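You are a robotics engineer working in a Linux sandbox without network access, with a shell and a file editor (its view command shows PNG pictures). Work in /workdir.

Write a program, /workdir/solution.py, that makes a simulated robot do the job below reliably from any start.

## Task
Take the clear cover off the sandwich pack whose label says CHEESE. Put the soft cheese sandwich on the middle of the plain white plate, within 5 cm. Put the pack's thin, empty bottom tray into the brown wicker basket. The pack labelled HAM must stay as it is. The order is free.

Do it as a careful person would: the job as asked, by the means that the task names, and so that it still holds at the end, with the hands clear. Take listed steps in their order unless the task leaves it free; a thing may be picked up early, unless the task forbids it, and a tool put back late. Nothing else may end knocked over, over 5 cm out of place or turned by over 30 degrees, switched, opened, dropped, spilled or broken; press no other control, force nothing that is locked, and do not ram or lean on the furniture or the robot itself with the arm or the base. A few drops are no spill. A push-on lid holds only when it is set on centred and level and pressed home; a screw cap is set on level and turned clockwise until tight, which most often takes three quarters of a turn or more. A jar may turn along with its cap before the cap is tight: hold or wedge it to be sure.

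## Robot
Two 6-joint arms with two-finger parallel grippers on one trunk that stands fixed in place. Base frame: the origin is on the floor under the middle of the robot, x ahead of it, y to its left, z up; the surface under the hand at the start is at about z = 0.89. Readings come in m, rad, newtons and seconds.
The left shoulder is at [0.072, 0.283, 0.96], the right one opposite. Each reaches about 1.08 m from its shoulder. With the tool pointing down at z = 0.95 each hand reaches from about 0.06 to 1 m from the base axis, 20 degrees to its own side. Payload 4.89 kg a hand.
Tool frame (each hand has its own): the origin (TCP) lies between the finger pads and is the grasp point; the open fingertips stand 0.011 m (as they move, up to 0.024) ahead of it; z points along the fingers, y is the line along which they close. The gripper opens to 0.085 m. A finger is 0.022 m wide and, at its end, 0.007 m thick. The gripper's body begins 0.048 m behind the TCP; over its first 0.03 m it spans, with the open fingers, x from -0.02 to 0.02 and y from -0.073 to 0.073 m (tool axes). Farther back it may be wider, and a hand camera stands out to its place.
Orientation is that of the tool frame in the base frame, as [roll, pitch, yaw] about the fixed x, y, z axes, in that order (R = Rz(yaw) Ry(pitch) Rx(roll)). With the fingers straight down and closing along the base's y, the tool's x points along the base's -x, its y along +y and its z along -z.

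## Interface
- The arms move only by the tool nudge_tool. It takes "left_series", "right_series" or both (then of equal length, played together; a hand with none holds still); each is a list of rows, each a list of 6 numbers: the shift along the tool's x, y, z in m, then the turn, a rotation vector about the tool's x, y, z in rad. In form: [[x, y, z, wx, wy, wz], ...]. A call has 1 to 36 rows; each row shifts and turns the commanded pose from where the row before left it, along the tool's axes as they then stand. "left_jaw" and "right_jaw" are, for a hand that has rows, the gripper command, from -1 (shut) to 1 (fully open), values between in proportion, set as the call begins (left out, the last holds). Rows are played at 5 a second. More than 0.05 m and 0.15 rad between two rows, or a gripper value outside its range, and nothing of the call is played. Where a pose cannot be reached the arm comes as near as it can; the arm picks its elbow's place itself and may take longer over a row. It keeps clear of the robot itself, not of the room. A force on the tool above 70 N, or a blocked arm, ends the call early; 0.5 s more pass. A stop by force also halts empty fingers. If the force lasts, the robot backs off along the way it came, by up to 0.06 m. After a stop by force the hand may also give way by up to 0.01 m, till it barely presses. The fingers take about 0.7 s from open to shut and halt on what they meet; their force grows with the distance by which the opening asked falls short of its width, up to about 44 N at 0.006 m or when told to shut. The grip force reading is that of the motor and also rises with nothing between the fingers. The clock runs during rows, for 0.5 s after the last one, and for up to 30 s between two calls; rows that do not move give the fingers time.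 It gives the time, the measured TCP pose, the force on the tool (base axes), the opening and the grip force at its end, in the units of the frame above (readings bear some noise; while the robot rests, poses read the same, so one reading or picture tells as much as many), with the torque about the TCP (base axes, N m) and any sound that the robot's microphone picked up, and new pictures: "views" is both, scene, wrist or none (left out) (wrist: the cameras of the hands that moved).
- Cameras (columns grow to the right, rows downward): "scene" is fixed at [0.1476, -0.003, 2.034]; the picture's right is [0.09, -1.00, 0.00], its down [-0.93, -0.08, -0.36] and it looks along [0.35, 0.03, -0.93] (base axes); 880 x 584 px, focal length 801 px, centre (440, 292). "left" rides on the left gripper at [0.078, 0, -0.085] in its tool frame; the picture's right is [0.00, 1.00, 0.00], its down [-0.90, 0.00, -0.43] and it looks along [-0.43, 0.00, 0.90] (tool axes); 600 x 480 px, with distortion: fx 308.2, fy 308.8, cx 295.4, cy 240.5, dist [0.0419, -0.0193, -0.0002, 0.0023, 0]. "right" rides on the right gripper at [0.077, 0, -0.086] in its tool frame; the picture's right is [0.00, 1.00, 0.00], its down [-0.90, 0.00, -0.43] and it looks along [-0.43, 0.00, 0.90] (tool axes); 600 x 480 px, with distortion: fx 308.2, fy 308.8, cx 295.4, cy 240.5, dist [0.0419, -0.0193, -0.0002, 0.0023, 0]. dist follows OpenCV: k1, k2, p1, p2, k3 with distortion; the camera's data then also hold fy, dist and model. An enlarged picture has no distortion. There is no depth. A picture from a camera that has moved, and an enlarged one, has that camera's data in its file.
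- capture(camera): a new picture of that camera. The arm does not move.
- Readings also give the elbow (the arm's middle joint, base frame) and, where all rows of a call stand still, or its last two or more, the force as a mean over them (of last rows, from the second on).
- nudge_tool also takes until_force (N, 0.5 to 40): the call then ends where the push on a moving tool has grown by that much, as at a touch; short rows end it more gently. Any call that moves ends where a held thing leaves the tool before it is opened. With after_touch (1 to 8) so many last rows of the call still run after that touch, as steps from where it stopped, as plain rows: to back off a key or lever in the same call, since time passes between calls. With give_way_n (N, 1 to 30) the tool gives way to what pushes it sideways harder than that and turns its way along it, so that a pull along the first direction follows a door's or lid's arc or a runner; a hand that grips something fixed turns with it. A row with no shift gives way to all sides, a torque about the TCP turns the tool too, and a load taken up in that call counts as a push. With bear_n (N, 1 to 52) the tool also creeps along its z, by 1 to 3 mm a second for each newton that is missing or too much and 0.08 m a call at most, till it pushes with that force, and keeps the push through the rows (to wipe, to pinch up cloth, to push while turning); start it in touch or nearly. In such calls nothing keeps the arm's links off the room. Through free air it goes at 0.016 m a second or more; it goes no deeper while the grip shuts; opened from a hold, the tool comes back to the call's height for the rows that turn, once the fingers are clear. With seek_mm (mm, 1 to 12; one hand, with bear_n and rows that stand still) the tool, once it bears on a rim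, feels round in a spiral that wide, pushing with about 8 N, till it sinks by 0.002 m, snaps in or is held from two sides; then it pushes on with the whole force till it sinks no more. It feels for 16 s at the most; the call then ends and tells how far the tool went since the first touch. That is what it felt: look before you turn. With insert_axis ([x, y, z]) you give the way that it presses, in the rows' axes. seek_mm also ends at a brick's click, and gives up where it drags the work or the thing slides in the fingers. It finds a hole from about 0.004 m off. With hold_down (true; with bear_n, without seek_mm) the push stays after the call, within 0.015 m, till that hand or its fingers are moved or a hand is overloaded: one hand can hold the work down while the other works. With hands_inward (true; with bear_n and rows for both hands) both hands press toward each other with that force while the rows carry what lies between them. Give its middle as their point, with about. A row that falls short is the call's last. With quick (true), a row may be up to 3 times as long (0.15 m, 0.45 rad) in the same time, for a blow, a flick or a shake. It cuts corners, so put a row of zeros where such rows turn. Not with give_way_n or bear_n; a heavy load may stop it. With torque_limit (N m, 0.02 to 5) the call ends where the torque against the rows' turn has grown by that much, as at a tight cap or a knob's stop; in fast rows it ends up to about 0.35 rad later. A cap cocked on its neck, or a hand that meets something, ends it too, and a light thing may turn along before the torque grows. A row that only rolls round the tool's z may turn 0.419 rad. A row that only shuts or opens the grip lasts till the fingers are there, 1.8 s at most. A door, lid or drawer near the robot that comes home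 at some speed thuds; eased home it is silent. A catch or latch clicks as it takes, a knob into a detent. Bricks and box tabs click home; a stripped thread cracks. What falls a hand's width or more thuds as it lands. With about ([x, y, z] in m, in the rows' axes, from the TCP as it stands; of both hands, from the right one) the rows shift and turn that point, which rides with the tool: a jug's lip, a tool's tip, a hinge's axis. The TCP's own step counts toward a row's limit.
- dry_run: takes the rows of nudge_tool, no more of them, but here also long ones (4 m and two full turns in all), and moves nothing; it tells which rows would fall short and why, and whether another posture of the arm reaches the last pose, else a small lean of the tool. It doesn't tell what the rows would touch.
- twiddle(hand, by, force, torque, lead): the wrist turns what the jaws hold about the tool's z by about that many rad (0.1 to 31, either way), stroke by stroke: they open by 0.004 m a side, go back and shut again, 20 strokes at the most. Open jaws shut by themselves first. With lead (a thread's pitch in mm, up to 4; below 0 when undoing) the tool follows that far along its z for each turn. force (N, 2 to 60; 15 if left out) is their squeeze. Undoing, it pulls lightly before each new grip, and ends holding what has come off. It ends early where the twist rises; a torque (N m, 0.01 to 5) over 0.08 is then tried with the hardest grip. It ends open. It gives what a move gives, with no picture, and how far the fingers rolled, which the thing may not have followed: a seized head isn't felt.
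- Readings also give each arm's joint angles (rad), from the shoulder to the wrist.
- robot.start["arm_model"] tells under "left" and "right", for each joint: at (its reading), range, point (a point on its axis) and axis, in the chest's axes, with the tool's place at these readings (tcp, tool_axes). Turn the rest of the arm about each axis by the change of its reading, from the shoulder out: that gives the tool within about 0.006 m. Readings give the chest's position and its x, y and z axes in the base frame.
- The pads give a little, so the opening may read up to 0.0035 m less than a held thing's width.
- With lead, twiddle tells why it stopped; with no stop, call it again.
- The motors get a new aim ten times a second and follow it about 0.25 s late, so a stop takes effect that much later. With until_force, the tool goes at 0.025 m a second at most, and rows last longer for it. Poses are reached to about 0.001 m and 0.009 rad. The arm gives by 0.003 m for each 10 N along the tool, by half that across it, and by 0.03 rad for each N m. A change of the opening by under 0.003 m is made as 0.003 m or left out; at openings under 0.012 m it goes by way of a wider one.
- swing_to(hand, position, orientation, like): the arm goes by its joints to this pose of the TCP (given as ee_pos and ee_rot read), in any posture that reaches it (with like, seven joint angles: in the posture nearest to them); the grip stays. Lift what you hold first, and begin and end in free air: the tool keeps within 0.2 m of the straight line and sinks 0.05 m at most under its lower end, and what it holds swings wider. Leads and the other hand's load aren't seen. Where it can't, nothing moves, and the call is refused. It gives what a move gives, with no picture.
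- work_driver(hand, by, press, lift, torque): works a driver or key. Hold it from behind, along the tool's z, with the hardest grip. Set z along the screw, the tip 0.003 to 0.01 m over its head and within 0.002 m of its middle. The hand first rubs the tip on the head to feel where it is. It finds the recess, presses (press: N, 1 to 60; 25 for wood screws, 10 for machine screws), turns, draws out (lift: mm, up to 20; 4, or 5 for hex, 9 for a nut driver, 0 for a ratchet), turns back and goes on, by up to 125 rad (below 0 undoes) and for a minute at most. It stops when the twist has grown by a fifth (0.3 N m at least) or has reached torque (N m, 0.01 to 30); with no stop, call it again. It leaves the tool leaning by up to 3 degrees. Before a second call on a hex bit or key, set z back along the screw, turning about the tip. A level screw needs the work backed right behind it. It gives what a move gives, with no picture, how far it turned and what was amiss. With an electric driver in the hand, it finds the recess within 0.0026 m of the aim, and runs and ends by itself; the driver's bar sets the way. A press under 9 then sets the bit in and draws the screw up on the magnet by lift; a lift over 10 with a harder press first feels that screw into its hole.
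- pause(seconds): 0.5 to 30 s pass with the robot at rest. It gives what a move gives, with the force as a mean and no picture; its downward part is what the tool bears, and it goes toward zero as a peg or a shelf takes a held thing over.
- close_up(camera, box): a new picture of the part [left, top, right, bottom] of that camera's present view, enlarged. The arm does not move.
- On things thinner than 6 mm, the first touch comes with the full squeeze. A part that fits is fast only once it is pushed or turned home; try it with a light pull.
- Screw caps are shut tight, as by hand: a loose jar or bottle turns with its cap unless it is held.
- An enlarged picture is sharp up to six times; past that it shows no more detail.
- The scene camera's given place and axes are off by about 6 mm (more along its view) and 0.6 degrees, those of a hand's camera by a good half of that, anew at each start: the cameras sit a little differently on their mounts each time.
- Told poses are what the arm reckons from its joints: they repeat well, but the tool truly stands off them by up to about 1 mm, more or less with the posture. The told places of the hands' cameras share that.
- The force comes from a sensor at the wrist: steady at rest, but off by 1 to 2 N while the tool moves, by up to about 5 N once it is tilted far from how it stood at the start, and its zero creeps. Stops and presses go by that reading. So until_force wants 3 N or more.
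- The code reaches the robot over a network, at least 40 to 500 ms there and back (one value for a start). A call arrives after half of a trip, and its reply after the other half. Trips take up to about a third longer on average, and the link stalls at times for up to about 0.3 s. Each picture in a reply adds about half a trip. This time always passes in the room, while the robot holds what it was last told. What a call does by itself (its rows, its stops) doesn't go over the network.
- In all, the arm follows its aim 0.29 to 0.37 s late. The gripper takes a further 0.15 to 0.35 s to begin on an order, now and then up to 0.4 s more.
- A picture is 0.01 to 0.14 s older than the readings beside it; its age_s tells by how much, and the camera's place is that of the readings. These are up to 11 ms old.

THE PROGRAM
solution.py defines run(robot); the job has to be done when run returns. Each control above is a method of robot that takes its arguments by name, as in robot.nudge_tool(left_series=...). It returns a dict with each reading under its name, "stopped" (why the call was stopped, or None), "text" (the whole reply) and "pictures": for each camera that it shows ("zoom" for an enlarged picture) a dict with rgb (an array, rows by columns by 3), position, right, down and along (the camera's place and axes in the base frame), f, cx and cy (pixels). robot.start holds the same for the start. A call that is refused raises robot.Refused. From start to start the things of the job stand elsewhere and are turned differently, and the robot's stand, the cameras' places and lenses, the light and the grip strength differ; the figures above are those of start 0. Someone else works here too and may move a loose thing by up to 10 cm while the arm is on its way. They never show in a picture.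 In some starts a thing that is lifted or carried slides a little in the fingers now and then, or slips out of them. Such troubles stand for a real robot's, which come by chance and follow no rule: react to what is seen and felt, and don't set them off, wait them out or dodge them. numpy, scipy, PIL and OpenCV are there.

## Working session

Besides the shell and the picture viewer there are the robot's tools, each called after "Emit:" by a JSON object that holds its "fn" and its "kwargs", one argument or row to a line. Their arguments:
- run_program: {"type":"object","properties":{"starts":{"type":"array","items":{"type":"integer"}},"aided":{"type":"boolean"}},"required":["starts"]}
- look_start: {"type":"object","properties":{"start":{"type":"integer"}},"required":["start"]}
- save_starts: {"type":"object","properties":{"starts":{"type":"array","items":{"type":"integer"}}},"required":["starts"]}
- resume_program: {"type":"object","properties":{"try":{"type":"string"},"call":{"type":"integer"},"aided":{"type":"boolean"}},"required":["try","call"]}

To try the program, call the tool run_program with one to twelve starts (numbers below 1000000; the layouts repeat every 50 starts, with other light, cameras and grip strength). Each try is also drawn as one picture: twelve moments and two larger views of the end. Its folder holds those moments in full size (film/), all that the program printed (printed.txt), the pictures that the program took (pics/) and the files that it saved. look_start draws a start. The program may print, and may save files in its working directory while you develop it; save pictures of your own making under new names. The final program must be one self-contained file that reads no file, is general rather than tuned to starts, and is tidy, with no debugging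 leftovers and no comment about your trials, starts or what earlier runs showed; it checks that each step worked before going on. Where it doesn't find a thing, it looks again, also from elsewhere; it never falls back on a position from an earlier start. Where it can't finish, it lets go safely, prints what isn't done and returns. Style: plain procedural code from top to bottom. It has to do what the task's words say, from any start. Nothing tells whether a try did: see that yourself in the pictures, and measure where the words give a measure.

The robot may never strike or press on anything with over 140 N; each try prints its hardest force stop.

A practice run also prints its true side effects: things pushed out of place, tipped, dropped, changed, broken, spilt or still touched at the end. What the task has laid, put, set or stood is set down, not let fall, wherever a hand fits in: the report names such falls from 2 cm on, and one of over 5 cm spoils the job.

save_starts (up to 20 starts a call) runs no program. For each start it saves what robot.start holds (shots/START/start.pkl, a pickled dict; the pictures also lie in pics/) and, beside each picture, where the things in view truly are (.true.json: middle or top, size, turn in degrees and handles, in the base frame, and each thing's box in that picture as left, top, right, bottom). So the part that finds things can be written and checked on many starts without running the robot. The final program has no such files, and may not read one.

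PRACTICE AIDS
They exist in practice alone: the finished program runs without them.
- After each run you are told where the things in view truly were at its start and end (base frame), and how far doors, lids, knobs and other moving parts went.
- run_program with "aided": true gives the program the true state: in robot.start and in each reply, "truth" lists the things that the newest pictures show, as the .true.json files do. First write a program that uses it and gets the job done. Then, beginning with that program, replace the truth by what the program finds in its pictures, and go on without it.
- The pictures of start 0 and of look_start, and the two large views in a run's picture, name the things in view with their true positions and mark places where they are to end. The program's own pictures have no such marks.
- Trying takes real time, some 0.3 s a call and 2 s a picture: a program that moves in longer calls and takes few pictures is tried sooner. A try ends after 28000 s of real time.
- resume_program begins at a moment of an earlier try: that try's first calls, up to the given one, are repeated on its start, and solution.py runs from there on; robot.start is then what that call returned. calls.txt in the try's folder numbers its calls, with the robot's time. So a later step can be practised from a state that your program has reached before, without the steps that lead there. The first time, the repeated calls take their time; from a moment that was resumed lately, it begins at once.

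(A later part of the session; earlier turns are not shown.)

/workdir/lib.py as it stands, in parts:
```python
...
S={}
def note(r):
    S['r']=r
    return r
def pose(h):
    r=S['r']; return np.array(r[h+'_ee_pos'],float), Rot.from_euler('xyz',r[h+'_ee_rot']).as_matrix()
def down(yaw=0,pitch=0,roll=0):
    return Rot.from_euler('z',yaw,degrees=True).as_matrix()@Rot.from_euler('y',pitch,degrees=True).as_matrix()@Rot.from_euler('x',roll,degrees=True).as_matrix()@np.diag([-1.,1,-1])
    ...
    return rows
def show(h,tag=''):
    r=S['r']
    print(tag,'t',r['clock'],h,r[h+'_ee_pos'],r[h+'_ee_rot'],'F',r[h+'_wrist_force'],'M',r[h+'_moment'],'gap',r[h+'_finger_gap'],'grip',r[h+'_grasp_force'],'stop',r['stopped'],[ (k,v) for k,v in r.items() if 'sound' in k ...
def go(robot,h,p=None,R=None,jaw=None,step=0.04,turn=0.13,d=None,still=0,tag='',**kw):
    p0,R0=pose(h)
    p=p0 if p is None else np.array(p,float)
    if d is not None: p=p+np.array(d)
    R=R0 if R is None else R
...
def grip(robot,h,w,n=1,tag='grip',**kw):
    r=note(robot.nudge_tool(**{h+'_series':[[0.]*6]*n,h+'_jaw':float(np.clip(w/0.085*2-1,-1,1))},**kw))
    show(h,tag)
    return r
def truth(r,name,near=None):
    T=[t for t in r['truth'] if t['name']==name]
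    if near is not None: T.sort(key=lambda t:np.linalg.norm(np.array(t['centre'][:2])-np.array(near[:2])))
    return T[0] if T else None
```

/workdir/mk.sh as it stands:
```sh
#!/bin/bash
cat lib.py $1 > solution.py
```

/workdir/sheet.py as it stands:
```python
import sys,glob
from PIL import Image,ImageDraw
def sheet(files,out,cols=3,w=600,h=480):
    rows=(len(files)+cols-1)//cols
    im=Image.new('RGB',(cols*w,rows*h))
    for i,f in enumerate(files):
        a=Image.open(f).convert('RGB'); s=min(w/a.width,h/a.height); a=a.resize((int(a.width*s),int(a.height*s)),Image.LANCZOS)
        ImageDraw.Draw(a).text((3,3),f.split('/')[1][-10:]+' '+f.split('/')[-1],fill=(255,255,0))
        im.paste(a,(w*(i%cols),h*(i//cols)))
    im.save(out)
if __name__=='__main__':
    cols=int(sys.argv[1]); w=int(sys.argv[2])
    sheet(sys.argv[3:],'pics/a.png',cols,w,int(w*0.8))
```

View /workdir/pics/a.png

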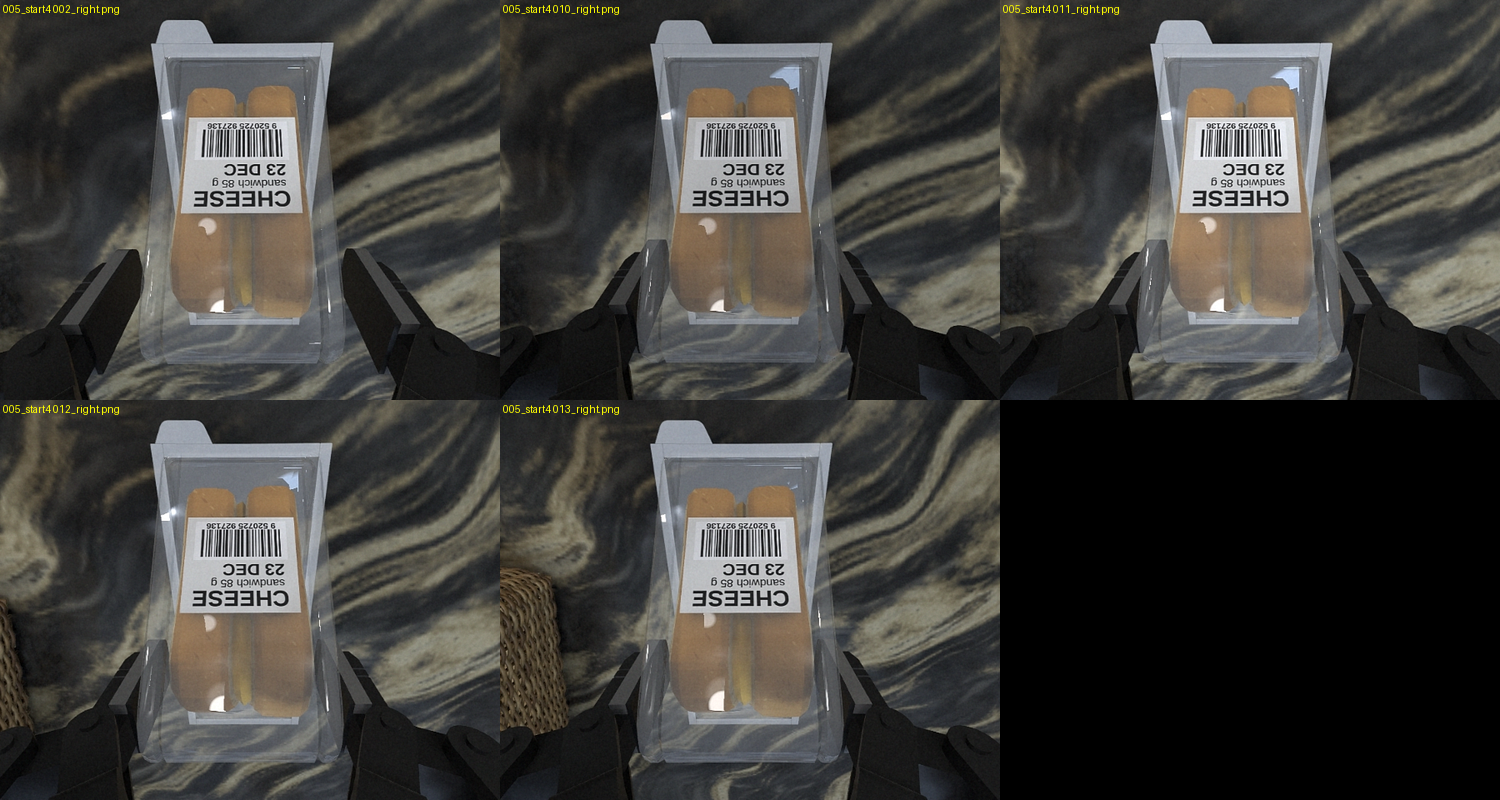

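```bash
cd /workdir; cat >> lib.py <<'E'
def tr(r,names=('sandwich pack','cheese sandwich','sandwich pack cover')):
    for t in r['truth']:
        if t['name'] in names and t['centre'][1]<0.47: print('   ',t['name'],t['centre'],t.get('yaw'),t.get('tilt'),t.get('foot_top_z',t.get('top_z')))
E
python3 - <<'E'
s=open('lib.py').read()
a=s.index("def show"); b=s.index("def go")
s=s[:a]+'''def show(h,tag=''):
    r=S['r']
    if tag is None: return
    extra=[l for l in r['text'].split('\\n') if not l.startswith(('left','right','chest','clock'))]
    print(tag,r['clock'],h[0],r[h+'_ee_pos'],'F',r.get(h+'_mean force',r[h+'_wrist_force']),'M',r[h+'_moment'],'gap',r[h+'_finger_gap'],r[h+'_grasp_force'],r['stopped'] or '',extra or '')
'''+s[b:]
open('lib.py','w').write(s)
E
cat > e3.py <<'E'
def run(robot):
    note(robot.start)
    c=np.array(truth(robot.start,'sandwich pack')['centre'])
    h='right'
    r=go(robot,h,[c[0],c[1],1.05],down(),tag=None)
    r=go(robot,h,[c[0],c[1],0.95],down(),step=0.02,still=2,tag=None)
    grip(robot,h,0,3)
    r=go(robot,h,d=[0,0,0.01],still=3,views='wrist'); tr(r)
    r=go(robot,h,d=[0,0,-0.01],still=3,views='wrist'); tr(r)
    grip(robot,h,0.085,3)
    r=go(robot,h,[c[0],c[1],1.0],down(),tag=None)
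    r=go(robot,h,[c[0]-0.06,c[1],1.0],down(),tag=None)
    r=go(robot,h,[c[0]-0.06,c[1],0.92],down(),step=0.02,still=2)
    r=go(robot,h,[c[0]-0.06,c[1],0.89],down(),step=0.002,until_force=4)
    r=go(robot,h,d=[0,0,0.005],still=2,views='wrist')
    for w in [0.079,0.076,0.073,0.070,0.067]:
        r=grip(robot,h,w,3)
        if r['right_grasp_force']>10: break
    r=go(robot,h,d=[0,0,0.01],still=3,views='wrist'); tr(r)
E
./mk.sh e3.py
```

```text
(no output)
```

Emit:
{"fn": "run_program", "kwargs": {
  "starts": [4],
  "aided": true
}}

```text
start 4: the program ran to its end; ended at 26 s after 15 calls; force stops 0; side effects: pack/cap is still touched; picture: runs/006_start4/film.png
truly, at the start (base frame, m): sandwich pack middle [0.67, -0.05, 0.894], turned -90.0 degrees; cheese sandwich middle [0.669, -0.051, 0.915]; side plate middle [0.56, 0.4, 0.9], turned -121.0 degrees; wicker basket middle [0.781, -0.329, 0.939], turned 168.0 degrees; sandwich pack cover middle [0.666, -0.05, 0.939], turned -90.0 degrees
truly, at the end (base frame, m): sandwich pack middle [0.67, -0.051, 0.904], turned -90.0 degrees; cheese sandwich middle [0.669, -0.051, 0.925]; side plate middle [0.56, 0.4, 0.9], turned -121.0 degrees; wicker basket middle [0.781, -0.329, 0.939], turned 168.0 degrees; sandwich pack cover middle [0.666, -0.051, 0.948], turned -90.0 degrees
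grip 6.2 r [0.6706, -0.0504, 0.9498] F [-0.24, 0.05, 0.18] M [0.02, -0.02, 0.01] gap 0.0664 32.1  
 7.7 r [0.6702, -0.0506, 0.9588] F [-0.43, -0.25, -1.17] M [0.03, -0.05, 0.01] gap 0.0664 31.1  
    sandwich pack [0.67, -0.051, 0.904] -90.0 0 [0.899, 0.908]
    cheese sandwich [0.669, -0.051, 0.925] None None 0.966
    sandwich pack cover [0.666, -0.051, 0.948] -90.0 0 [0.908, 0.988]
 9.3 r [0.6703, -0.0504, 0.9497] F [-0.12, -0.02, -0.17] M [0.01, -0.07, 0.02] gap 0.0664 31.8  
    sandwich pack [0.67, -0.051, 0.894] -90.0 0 [0.89, 0.899]
    cheese sandwich [0.669, -0.051, 0.915] None None 0.956
    sandwich pack cover [0.666, -0.051, 0.939] -90.0 0 [0.899, 0.979]
grip 11.1 r [0.6703, -0.0504, 0.9497] F [-0.36, 0.03, -0.02] M [-0.01, -0.06, 0.01] gap 0.0853 0.0  
 15.4 r [0.6101, -0.0504, 0.9208] F [-0.18, 0.06, -0.08] M [0.01, -0.07, 0.01] gap 0.0853 0.1  
 18.7 r [0.6097, -0.0505, 0.9008] F [-0.2, -0.1, 0.8] M [0.04, -0.02, 0.01] gap 0.0853 0.2 stopped in row 14 (right hand): the force on the tool changed by as much as was asked; the commanded pose now lies on the row's line, as far along as the tool got ["stopped in row 14 (right hand): the force on the tool changed by as much as was asked; the commanded pose now lies on the row's line, as far along as the tool got"]
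 20.0 r [0.6098, -0.0505, 0.9054] F [-0.3, -0.03, -0.43] M [0.02, -0.02, 0.0] gap 0.0853 0.0  
grip 21.6 r [0.6098, -0.0505, 0.9054] F [-0.24, -0.05, -0.51] M [0.01, -0.04, 0.0] gap 0.0792 0.2  
grip 23.0 r [0.6098, -0.0505, 0.9054] F [-0.19, -0.01, -0.52] M [-0.03, -0.05, -0.01] gap 0.076 0.0  
grip 24.3 r [0.6098, -0.0504, 0.9056] F [-0.2, -0.02, -0.24] M [0.0, -0.05, 0.0] gap 0.0756 18.1  
 25.9 r [0.6095, -0.0505, 0.9151] F [-0.12, -0.22, -1.3] M [0.04, 0.06, 0.0] gap 0.0756 17.9  
    sandwich pack [0.67, -0.051, 0.904] -90.0 0 [0.899, 0.908]
    cheese sandwich [0.669, -0.051, 0.925] None None 0.966
    sandwich pack cover [0.666, -0.051, 0.948] -90.0 0 [0.908, 0.989]
```

```bash
cd /workdir; d=$(ls -d runs/* | tail -1); cat $d/printed.txt | head -12;  python3 sheet.py 4 400 $(ls $d/pics/*.png | grep -E 'right|zoom' | grep -v 000_)
```

```text
grip 6.2 r [0.6706, -0.0504, 0.9498] F [-0.24, 0.05, 0.18] M [0.02, -0.02, 0.01] gap 0.0664 32.1  
 7.7 r [0.6702, -0.0506, 0.9588] F [-0.43, -0.25, -1.17] M [0.03, -0.05, 0.01] gap 0.0664 31.1  
    sandwich pack [0.67, -0.051, 0.904] -90.0 0 [0.899, 0.908]
    cheese sandwich [0.669, -0.051, 0.925] None None 0.966
    sandwich pack cover [0.666, -0.051, 0.948] -90.0 0 [0.908, 0.988]
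 9.3 r [0.6703, -0.0504, 0.9497] F [-0.12, -0.02, -0.17] M [0.01, -0.07, 0.02] gap 0.0664 31.8  
    sandwich pack [0.67, -0.051, 0.894] -90.0 0 [0.89, 0.899]
    cheese sandwich [0.669, -0.051, 0.915] None None 0.956
    sandwich pack cover [0.666, -0.051, 0.939] -90.0 0 [0.899, 0.979]
grip 11.1 r [0.6703, -0.0504, 0.9497] F [-0.36, 0.03, -0.02] M [-0.01, -0.06, 0.01] gap 0.0853 0.0  
 15.4 r [0.6101, -0.0504, 0.9208] F [-0.18, 0.06, -0.08] M [0.01, -0.07, 0.01] gap 0.0853 0.1  
 18.7 r [0.6097, -0.0505, 0.9008] F [-0.2, -0.1, 0.8] M [0.04, -0.02, 0.01] gap 0.0853 0.2 stopped in row 14 (right hand): the force on the tool changed by as much as was asked; the commanded pose now lies on the row's line, as far along as the tool got ["stopped in row 14 (right hand): the force on the tool changed by as much as was asked; the commanded pose now lies on the row's line, as far along as the tool got"]
```

View /workdir/pics/a.png

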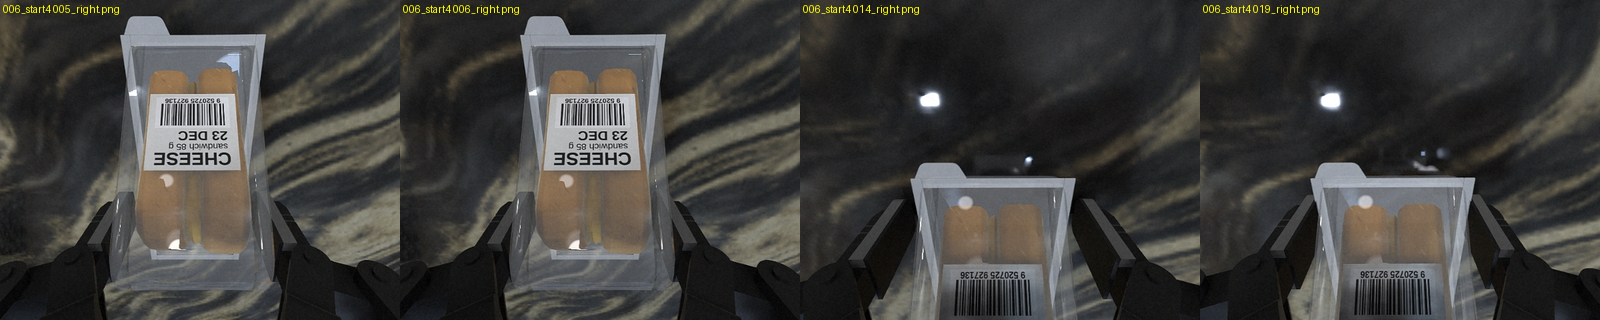

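View /workdir/runs/006_start4/film.png

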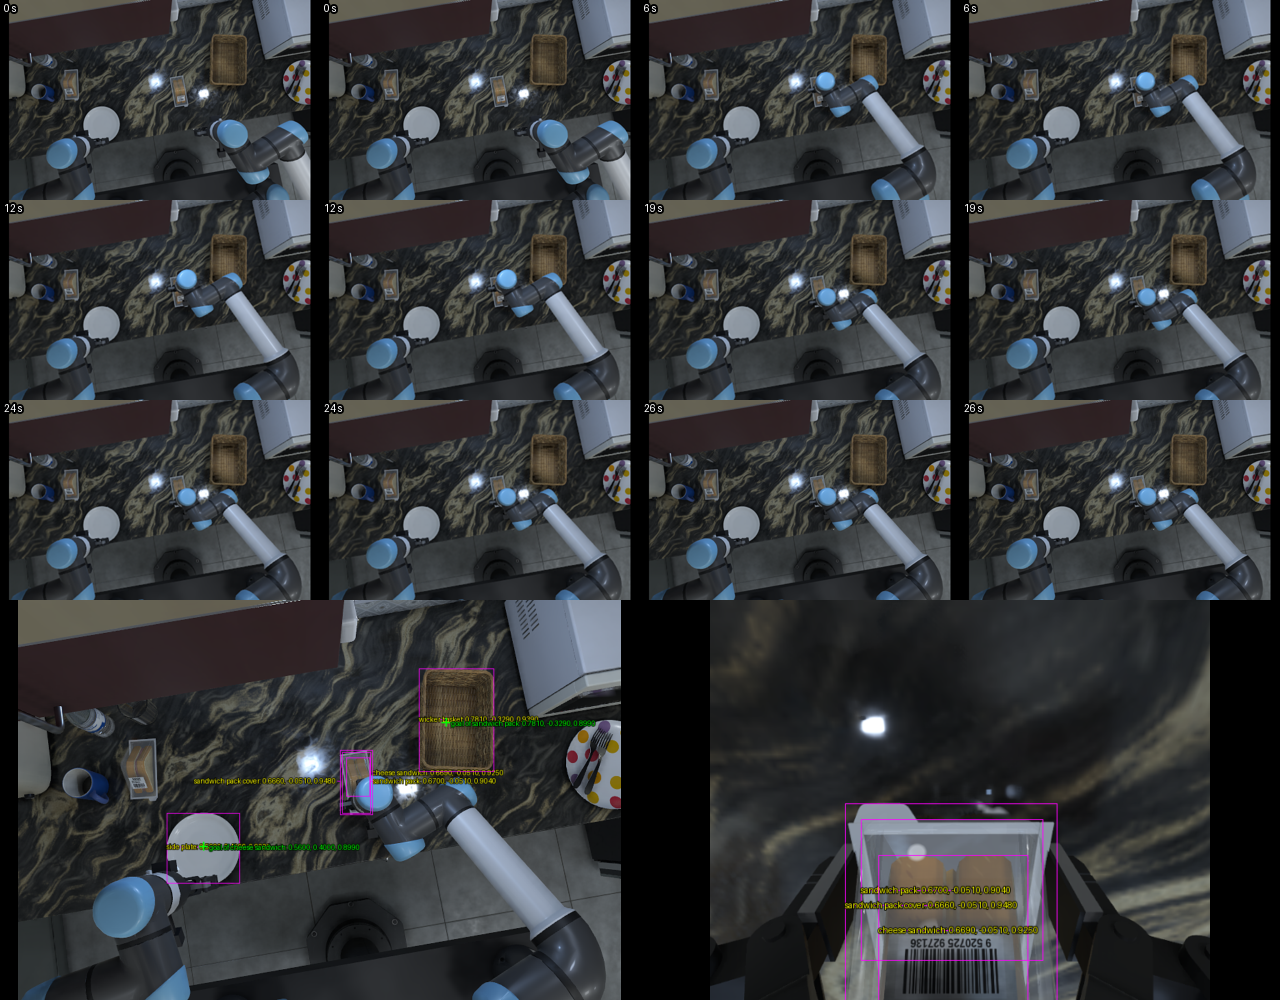

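```bash
cd /workdir; cat > vis.py <<'E'
import numpy as np, cv2, pickle, json
from PIL import Image
def loadpic(path):
    d=json.load(open(path[:-4]+'.json')); d={k:(np.array(v) if isinstance(v,list) else v) for k,v in d.items()}
    d['rgb']=np.array(Image.open(path).convert('RGB')); return d
def project(p,P):
    P=np.asarray(P,float)-p['position']
    z=P@p['along']; x=P@p['right']/z; y=P@p['down']/z
    if 'dist' in p:
        k1,k2,p1,p2,k3=p['dist']; r=np.minimum(x*x+y*y,2.5); g=1+k1*r+k2*r*r+k3*r**3
        x,y=x*g+2*p1*x*y+p2*(r+2*x*x), y*g+p1*(r+2*y*y)+2*p2*x*y
    return np.stack([p['cx']+p['f']*x,p['cy']+p.get('fy',p['f'])*y],-1)
def ortho(p,z,x0=0,x1=1.15,y0=-0.8,y1=0.8,res=0.002):
    X,Y=np.meshgrid(np.arange(x1,x0,-res),np.arange(y1,y0,-res),indexing='ij')
    uv=project(p,np.stack([X,Y,np.full_like(X,z)],-1)).astype(np.float32)
    return cv2.remap(p['rgb'],uv[...,0],uv[...,1],cv2.INTER_LINEAR)
E
python3 -c "
from vis import *
ims=[]
for s in (12,4):
    d=pickle.load(open(f'shots/{s}/start.pkl','rb'))
    o=ortho(d['pictures']['scene'],0.89,x0=-0.1)
    for x in np.arange(0,1.15,0.1):
        r=int((1.15-x)/0.002); cv2.line(o,(0,r),(800,r),(255,255,0),1); cv2.putText(o,'%.1f'%x,(0,r),0,0.4,(255,0,0))
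    for y in np.arange(-0.6,0.8,0.2):
        c=int((0.8-y)/0.002); cv2.line(o,(c,0),(c,700),(255,255,0),1); cv2.putText(o,'%.1f'%y,(c,10),0,0.4,(255,0,0))
    ims.append(o)
b=np.hstack([np.array(Image.open(f'shots/{s}/pics/000_scene.png').resize((800,531))) for s in (11,35)])
Image.fromarray(np.vstack([np.hstack(ims),b])).save('pics/a.png')
"
```

```text
(no output)
```

View /workdir/pics/a.png

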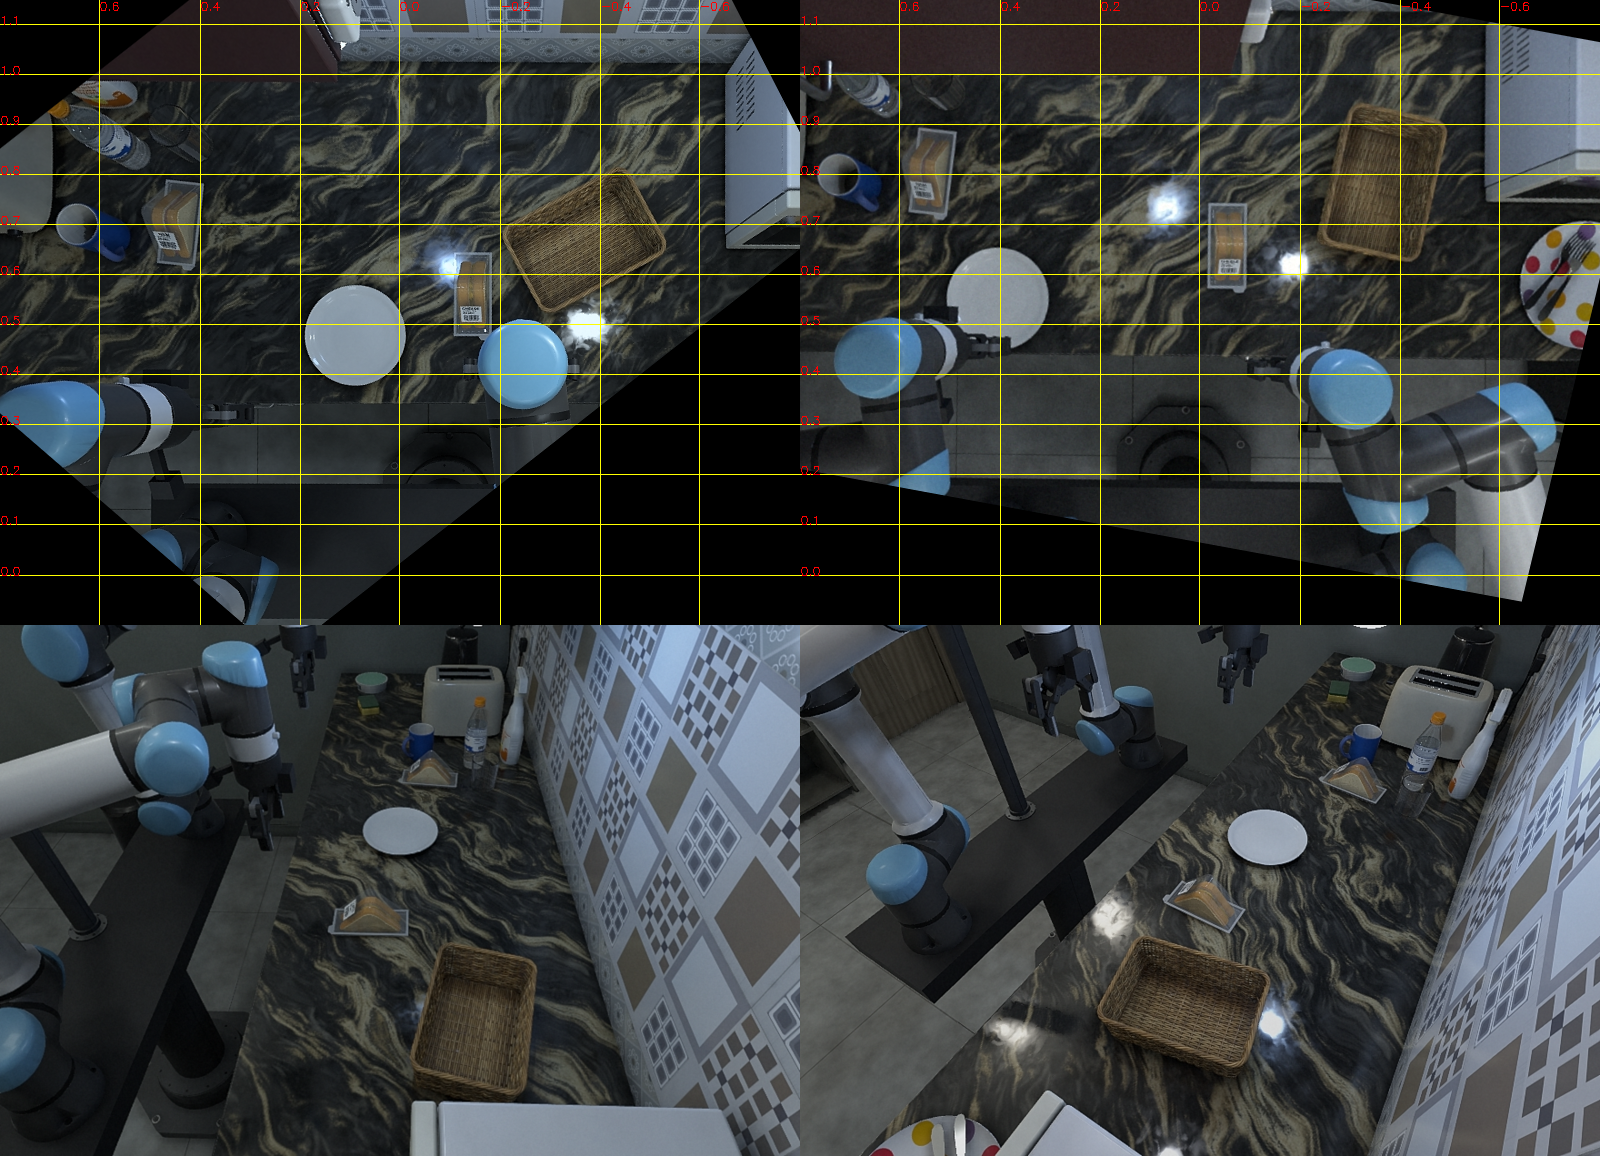

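```bash
cd /workdir; cat > kin.py <<'E'
import numpy as np, pickle
from scipy.spatial.transform import Rotation as Rot
from scipy.optimize import least_squares
M=pickle.load(open('shots/0/start.pkl','rb'))['arm_model']
def fk(h,q):
    m=M[h]; R=np.eye(3); t=np.zeros(3); pts=[]
    for i in range(7):
        p=np.array(m['point'][i]); pts.append(R@p+t+[0,0,0.96])
        Ri=Rot.from_rotvec(np.array(m['axis'][i])*(q[i]-m['at'][i])).as_matrix()
        t=t+R@(p-Ri@p); R=R@Ri
    return R@m['tcp']+t+[0,0,0.96], R@np.array(m['tool_axes']).T, np.array(pts)
def ik(h,p,R,n=40):
    rg=np.array(M[h]['range']); idx=[0,1,3,4,5,6]; out=[]
    def full(x): q=np.zeros(7); q[idx]=x; return q
    def f(x):
        a,B,_=fk(h,full(x)); return np.r_[a-p,0.3*Rot.from_matrix(B.T@R).as_rotvec()]
    rs=np.random.RandomState(0)
    for k in range(n):
        s=least_squares(f,rs.uniform(rg[idx,0],rg[idx,1]),bounds=(rg[idx,0],rg[idx,1]),max_nfev=60)
        if s.cost<1e-8 and not any(np.abs(o-full(s.x)).max()<0.01 for o in out): out.append(full(s.x))
    return out
def down(yaw=0,pitch=0,roll=0):
    return Rot.from_euler('z',yaw,degrees=True).as_matrix()@Rot.from_euler('y',pitch,degrees=True).as_matrix()@Rot.from_euler('x',roll,degrees=True).as_matrix()@np.diag([-1.,1,-1])
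if __name__=='__main__':
    np.set_printoptions(precision=2,suppress=True,linewidth=200)
    for p,yaw in [((0.32,-0.1,0.887),20),((0.32,-0.1,0.887),0),((0.42,-0.1,0.887),10),((0.45,-0.1,1.15),15)]:
      for name,R in (('cam up',down(yaw+180,90)),('cam down',down(yaw,-90))):
        print(p,yaw,name,R[:,0],R[:,2])
        for q in ik('right',np.array(p),R,25):
            if abs(q[0])<2: print('  ',q,'elbow',fk('right',q)[2][3],'w1',fk('right',q)[2][4],'w2',fk('right',q)[2][5])
E
python3 kin.py
```

```text
(0.32, -0.1, 0.887) 20 cam up [0. 0. 1.] [ 0.94  0.34 -0.  ]
   [ 0.84  0.27  0.    2.65  1.35 -2.06 -0.  ] elbow [ 0.13 -0.33  1.37] w1 [ 0.19 -0.27  0.99] w2 [ 0.09 -0.18  0.99]
(0.32, -0.1, 0.887) 20 cam down [-0. -0. -1.] [ 0.94  0.34 -0.  ]
   [ 0.84  1.16  0.    2.49 -1.06  2.06 -0.  ] elbow [ 0.31 -0.12  1.13] w1 [ 0.19 -0.27  0.79] w2 [ 0.09 -0.18  0.79]
(0.32, -0.1, 0.887) 0 cam up [ 0. -0.  1.] [ 1. -0. -0.]
   [ 1.08  0.38  0.    2.41  1.22 -2.65 -0.  ] elbow [ 0.13 -0.28  1.36] w1 [ 0.19 -0.16  0.99] w2 [ 0.08 -0.1   0.99]
(0.32, -0.1, 0.887) 0 cam down [-0.  0. -1.] [ 1.  0. -0.]
(0.42, -0.1, 0.887) 10 cam up [0. 0. 1.] [ 0.98  0.17 -0.  ]
   [ 0.7   0.35  0.    2.46  1.25 -2.1  -0.  ] elbow [ 0.17 -0.32  1.36] w1 [ 0.26 -0.24  0.99] w2 [ 0.18 -0.14  0.99]
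(0.42, -0.1, 0.887) 10 cam down [-0. -0. -1.] [ 0.98  0.17 -0.  ]
(0.45, -0.1, 1.15) 15 cam up [0. 0. 1.] [ 0.97  0.26 -0.  ]
   [ 0.56 -0.24  0.    2.13  0.32 -1.87 -0.  ] elbow [-0.03 -0.47  1.37] w1 [ 0.28 -0.27  1.25] w2 [ 0.22 -0.16  1.25]
(0.45, -0.1, 1.15) 15 cam down [-0. -0. -1.] [ 0.97  0.26 -0.  ]
   [ 0.56  0.14  0.    2.44  4.15  1.87 -0.  ] elbow [ 0.11 -0.38  1.38] w1 [ 0.28 -0.27  1.05] w2 [ 0.22 -0.16  1.05]
```

```bash
cd /workdir; cat >> lib.py <<'E'
def eul(R): return [float(v) for v in Rot.from_matrix(R).as_euler('xyz')]
def level(yaw,pitch=0): return down(yaw+180,90-pitch)
E
cat > e4.py <<'E'
def run(robot):
    note(robot.start)
    c=np.array(truth(robot.start,'sandwich pack')['centre'])
    edge=c[0]-0.23; phi=15
    u=np.array([np.cos(np.radians(phi)),np.sin(np.radians(phi)),0])
    h='right'
    go(robot,'left',[0.45,0.38,1.22],down(),tag=None)
    go(robot,h,[edge+0.03,c[1],1.12],down(),tag=None,views='wrist')
    go(robot,h,[c[0],c[1],1.05],down(),tag=None)
    go(robot,h,[c[0],c[1],0.95],down(),step=0.02,still=2,tag=None)
    grip(robot,h,0,1)
    go(robot,h,d=[0,0,0.012],tag=None)
    end=np.array([edge-0.045,c[1],0.89]); m=end+u*0.081
    go(robot,h,[m[0],m[1],0.962],down(phi),step=0.02,tag=None)
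    go(robot,h,[m[0],m[1],0.95],down(phi),step=0.005,views='wrist')
    grip(robot,h,0.085)
    r=go(robot,h,d=[0,0,0.2],views='both'); tr(r)
    r=note(robot.swing_to(hand=h,position=[0.45,-0.1,1.15],orientation=eul(level(phi)),like=[0.56,-0.24,0,2.13,0.32,-1.87,0]))
    print(r['right_joint angles']); show(h)
    r=note(robot.capture(camera='scene')) if 0 else None
    t=end-u*0.035
    go(robot,h,[t[0],t[1],1.05],level(phi),views='both')
    r=go(robot,h,[t[0],t[1],0.886],level(phi),step=0.02,views='both')
    print(r['right_joint angles'])
    t=end+u*0.012
    r=go(robot,h,[t[0],t[1],0.886],level(phi),step=0.01,views='both',still=2); tr(r)
    g=m-u*0.015
    go(robot,'left',[g[0],g[1],1.08],down(phi),views='both')
    go(robot,'left',[g[0],g[1],0.94],down(phi),step=0.02,views='both',still=2)
    r=grip(robot,h,0,1,views='wrist'); tr(r)
    r=grip(robot,'left',0,1,views='wrist'); tr(r)
    for i in range(8):
        r=go(robot,'left',pose('left')[0]*0+[g[0],g[1],0.94+0.002*(i+1)],down(phi),still=2,views='wrist' if i%2 else 'none'); show('right'); tr(r)
E
./mk.sh e4.py
```

```text
(no output)
```

Emit:
{"fn": "run_program", "kwargs": {
  "starts": [12],
  "aided": true
}}

```text
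start 12: the program ran to its end; ended at 54 s after 26 calls; force stops 0; side effects: pack is still touched; pack/cap is still touched; picture: runs/007_start12/film.png
truly, at the start (base frame, m): sandwich pack middle [0.57, -0.15, 0.894], turned -90.0 degrees; cheese sandwich middle [0.569, -0.15, 0.915]; side plate middle [0.486, 0.082, 0.9], turned -166.0 degrees; wicker basket middle [0.659, -0.364, 0.939], turned 118.0 degrees; sandwich pack cover middle [0.566, -0.15, 0.939], turned -90.0 degrees
truly, at the end (base frame, m): sandwich pack middle [0.374, -0.128, 0.895], turned -75.0 degrees; cheese sandwich middle [0.361, -0.137, 0.916]; side plate middle [0.486, 0.082, 0.9], turned -166.0 degrees; wicker basket middle [0.659, -0.364, 0.939], turned 118.0 degrees; sandwich pack cover middle [0.368, -0.131, 0.954], turned -75.0 degrees
pop']
    sandwich pack [0.374, -0.128, 0.895] -75.0 0 [0.89, 0.899]
    cheese sandwich [0.371, -0.133, 0.916] None None 0.957
    sandwich pack cover [0.368, -0.13, 0.943] -75.0 0 [0.903, 0.984]
 47.0 l [0.3585, -0.1331, 0.9465] F [0.4, -0.15, -0.48] M [-0.04, 0.01, -0.03] gap 0.072 23.0  
 47.0 r [0.3065, -0.1466, 0.8857] F [4.29, -0.97, 0.81] M [0.02, 0.13, 0.36] gap 0.0699 25.9  
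    sandwich pack [0.374, -0.128, 0.895] -75.0 0 [0.89, 0.899]
    cheese sandwich [0.372, -0.134, 0.915] None None 0.957
    sandwich pack cover [0.368, -0.13, 0.945] -75.0 0 [0.904, 0.985]
 48.5 l [0.3594, -0.1327, 0.9473] F [0.22, -0.07, -0.21] M [-0.06, 0.01, -0.04] gap 0.072 22.8  
 48.5 r [0.3065, -0.1466, 0.8856] F [4.36, -1.02, 0.76] M [0.03, 0.12, 0.36] gap 0.0699 25.1  
    sandwich pack [0.374, -0.128, 0.895] -75.0 0 [0.89, 0.899]
    cheese sandwich [0.371, -0.134, 0.915] None None 0.956
    sandwich pack cover [0.369, -0.13, 0.946] -75.0 0 [0.906, 0.986]
 49.9 l [0.3585, -0.1331, 0.9505] F [-0.08, 0.09, -0.28] M [-0.03, -0.02, -0.03] gap 0.072 22.6  
 49.9 r [0.3066, -0.1466, 0.8859] F [4.36, -1.41, 0.68] M [-0.06, 0.38, 0.33] gap 0.0699 25.8  
    sandwich pack [0.374, -0.128, 0.895] -75.0 0 [0.89, 0.899]
    cheese sandwich [0.369, -0.133, 0.915] None None 0.956
    sandwich pack cover [0.368, -0.13, 0.949] -75.0 0 [0.909, 0.989]
 51.3 l [0.3585, -0.1332, 0.9516] F [0.26, -0.09, -0.47] M [-0.05, 0.07, -0.01] gap 0.0715 22.6  
 51.3 r [0.3065, -0.1466, 0.8856] F [4.19, -1.37, 0.57] M [0.03, 0.09, 0.36] gap 0.0699 24.8  
    sandwich pack [0.374, -0.128, 0.895] -75.0 0 [0.89, 0.899]
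    cheese sandwich [0.365, -0.136, 0.915] None None 0.956
    sandwich pack cover [0.369, -0.13, 0.95] -75.0 0 [0.909, 0.99]
 52.8 l [0.3592, -0.1326, 0.9545] F [0.27, -0.08, -0.31] M [-0.05, -0.01, -0.02] gap 0.0715 22.4  
 52.8 r [0.3065, -0.1466, 0.8856] F [4.36, -1.18, 0.59] M [0.03, 0.09, 0.33] gap 0.0699 25.7  
    sandwich pack [0.374, -0.128, 0.895] -75.0 0 [0.89, 0.899]
    cheese sandwich [0.363, -0.137, 0.915] None None 0.956
    sandwich pack cover [0.369, -0.13, 0.953] -75.0 0 [0.912, 0.993]
 54.2 l [0.3583, -0.1332, 0.9555] F [-0.01, 0.16, -0.33] M [-0.03, -0.01, -0.01] gap 0.0715 22.3  
 54.2 r [0.3066, -0.1466, 0.8858] F [4.49, -1.38, 0.51] M [0.04, 0.08, 0.37] gap 0.0699 26.0  
    sandwich pack [0.374, -0.128, 0.895] -75.0 0 [0.89, 0.899]
    cheese sandwich [0.363, -0.136, 0.917] None None 0.958
    sandwich pack cover [0.368, -0.131, 0.954] -75.0 0 [0.914, 0.994]
```

```bash
cd /workdir; d=$(ls -d runs/* | tail -1); cat $d/printed.txt | head -40;  python3 sheet.py 4 450 $(ls $d/pics/*.png | grep -v 000_)
```

```text
grip 10.8 r [0.5696, -0.1502, 0.9507] F [0.19, 0.01, 1.62] M [-0.02, 0.02, -0.01] gap 0.0665 25.7  
 16.0 r [0.3728, -0.1289, 0.9508] F [0.0, -0.1, 1.7] M [0.02, -0.06, 0.0] gap 0.0665 25.5  
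grip 17.5 r [0.3727, -0.1288, 0.9497] F [-0.19, 0.21, 0.75] M [-0.06, -0.03, -0.01] gap 0.0851 0.1  
 19.3 r [0.3728, -0.1289, 1.1499] F [-0.1, 0.2, -0.4] M [-0.01, -0.01, 0.0] gap 0.0851 0.0  
    sandwich pack [0.373, -0.129, 0.894] -75.0 0 [0.89, 0.899]
    cheese sandwich [0.372, -0.129, 0.915] None None 0.956
    sandwich pack cover [0.369, -0.13, 0.939] -75.0 0 [0.899, 0.979]
    sandwich pack cover [0.706, 0.435, 0.939] -96.0 0 [0.899, 0.979]
    sandwich pack [0.71, 0.435, 0.894] -96.0 0 [0.89, 0.899]
[0.564, -0.246, 0.0, 2.135, 0.321, -1.871, -0.002]
 24.3 r [0.4498, -0.0999, 1.15] F [4.4, -1.2, 0.9] M [0.01, 0.1, 0.3] gap 0.0851 0.1  
 26.3 r [0.2612, -0.1593, 1.0505] F [4.5, -1.6, 1.2] M [0.01, 0.15, 0.34] gap 0.0851 0.1  
 29.0 r [0.2609, -0.1586, 0.8855] F [4.6, -1.3, 1.3] M [0.01, 0.15, 0.33] gap 0.0851 0.1  
[1.012, 0.225, 0.0, 2.77, 1.419, -2.325, 0.009]
 31.4 r [0.3061, -0.147, 0.8855] F [4.37, -1.22, 0.8] M [0.02, 0.07, 0.32] gap 0.0851 0.0  
    sandwich pack [0.373, -0.129, 0.894] -75.0 0 [0.89, 0.899]
    cheese sandwich [0.372, -0.129, 0.915] None None 0.956
    sandwich pack cover [0.369, -0.13, 0.939] -75.0 0 [0.899, 0.979]
    sandwich pack cover [0.706, 0.435, 0.939] -96.0 0 [0.899, 0.979]
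    sandwich pack [0.71, 0.435, 0.894] -96.0 0 [0.89, 0.899]
 35.2 l [0.3582, -0.1331, 1.0797] F [0.2, 0.0, -0.4] M [-0.01, 0.02, -0.01] gap 0.0851 0.1  
 37.9 l [0.3596, -0.133, 0.9398] F [0.56, 0.03, -0.02] M [-0.06, 0.05, 0.0] gap 0.0851 0.1  
grip 40.3 r [0.3059, -0.1471, 0.8855] F [4.26, -1.41, 0.82] M [0.02, 0.06, 0.34] gap 0.0699 25.4  
    sandwich pack [0.373, -0.129, 0.894] -75.0 0 [0.89, 0.899]
    cheese sandwich [0.373, -0.13, 0.915] None None 0.956
    sandwich pack cover [0.369, -0.13, 0.939] -75.0 0 [0.899, 0.979]
grip 42.7 l [0.3595, -0.1327, 0.9402] F [0.46, 0.6, 0.45] M [-0.07, 0.07, 0.0] gap 0.0725 23.8  
    sandwich pack [0.373, -0.129, 0.894] -75.0 0 [0.89, 0.899]
    cheese sandwich [0.373, -0.13, 0.915] None None 0.956
    sandwich pack cover [0.37, -0.13, 0.939] -75.0 0 [0.899, 0.979]
 44.2 l [0.3591, -0.133, 0.9407] F [1.76, 1.44, -1.59] M [0.0, 0.01, -0.02] gap 0.0725 23.8  
 44.2 r [0.3055, -0.1473, 0.8855] F [3.22, -2.79, 1.65] M [0.09, 0.01, 0.31] gap 0.0699 25.8  
    sandwich pack [0.373, -0.129, 0.895] -75.0 0 [0.89, 0.9]
    cheese sandwich [0.373, -0.13, 0.916] None None 0.957
    sandwich pack cover [0.369, -0.13, 0.94] -75.0 0 [0.899, 0.98]
 45.6 l [0.3583, -0.1328, 0.9447] F [0.53, 0.21, -0.5] M [-0.05, 0.01, 0.0] gap 0.0725 23.2  ['heard: pop']
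 45.6 r [0.3065, -0.1466, 0.8858] F [4.1, -1.63, 1.06] M [0.01, 0.18, 0.36] gap 0.0699 25.5  ['heard: pop']
    sandwich pack [0.374, -0.128, 0.895] -75.0 0 [0.89, 0.899]
```

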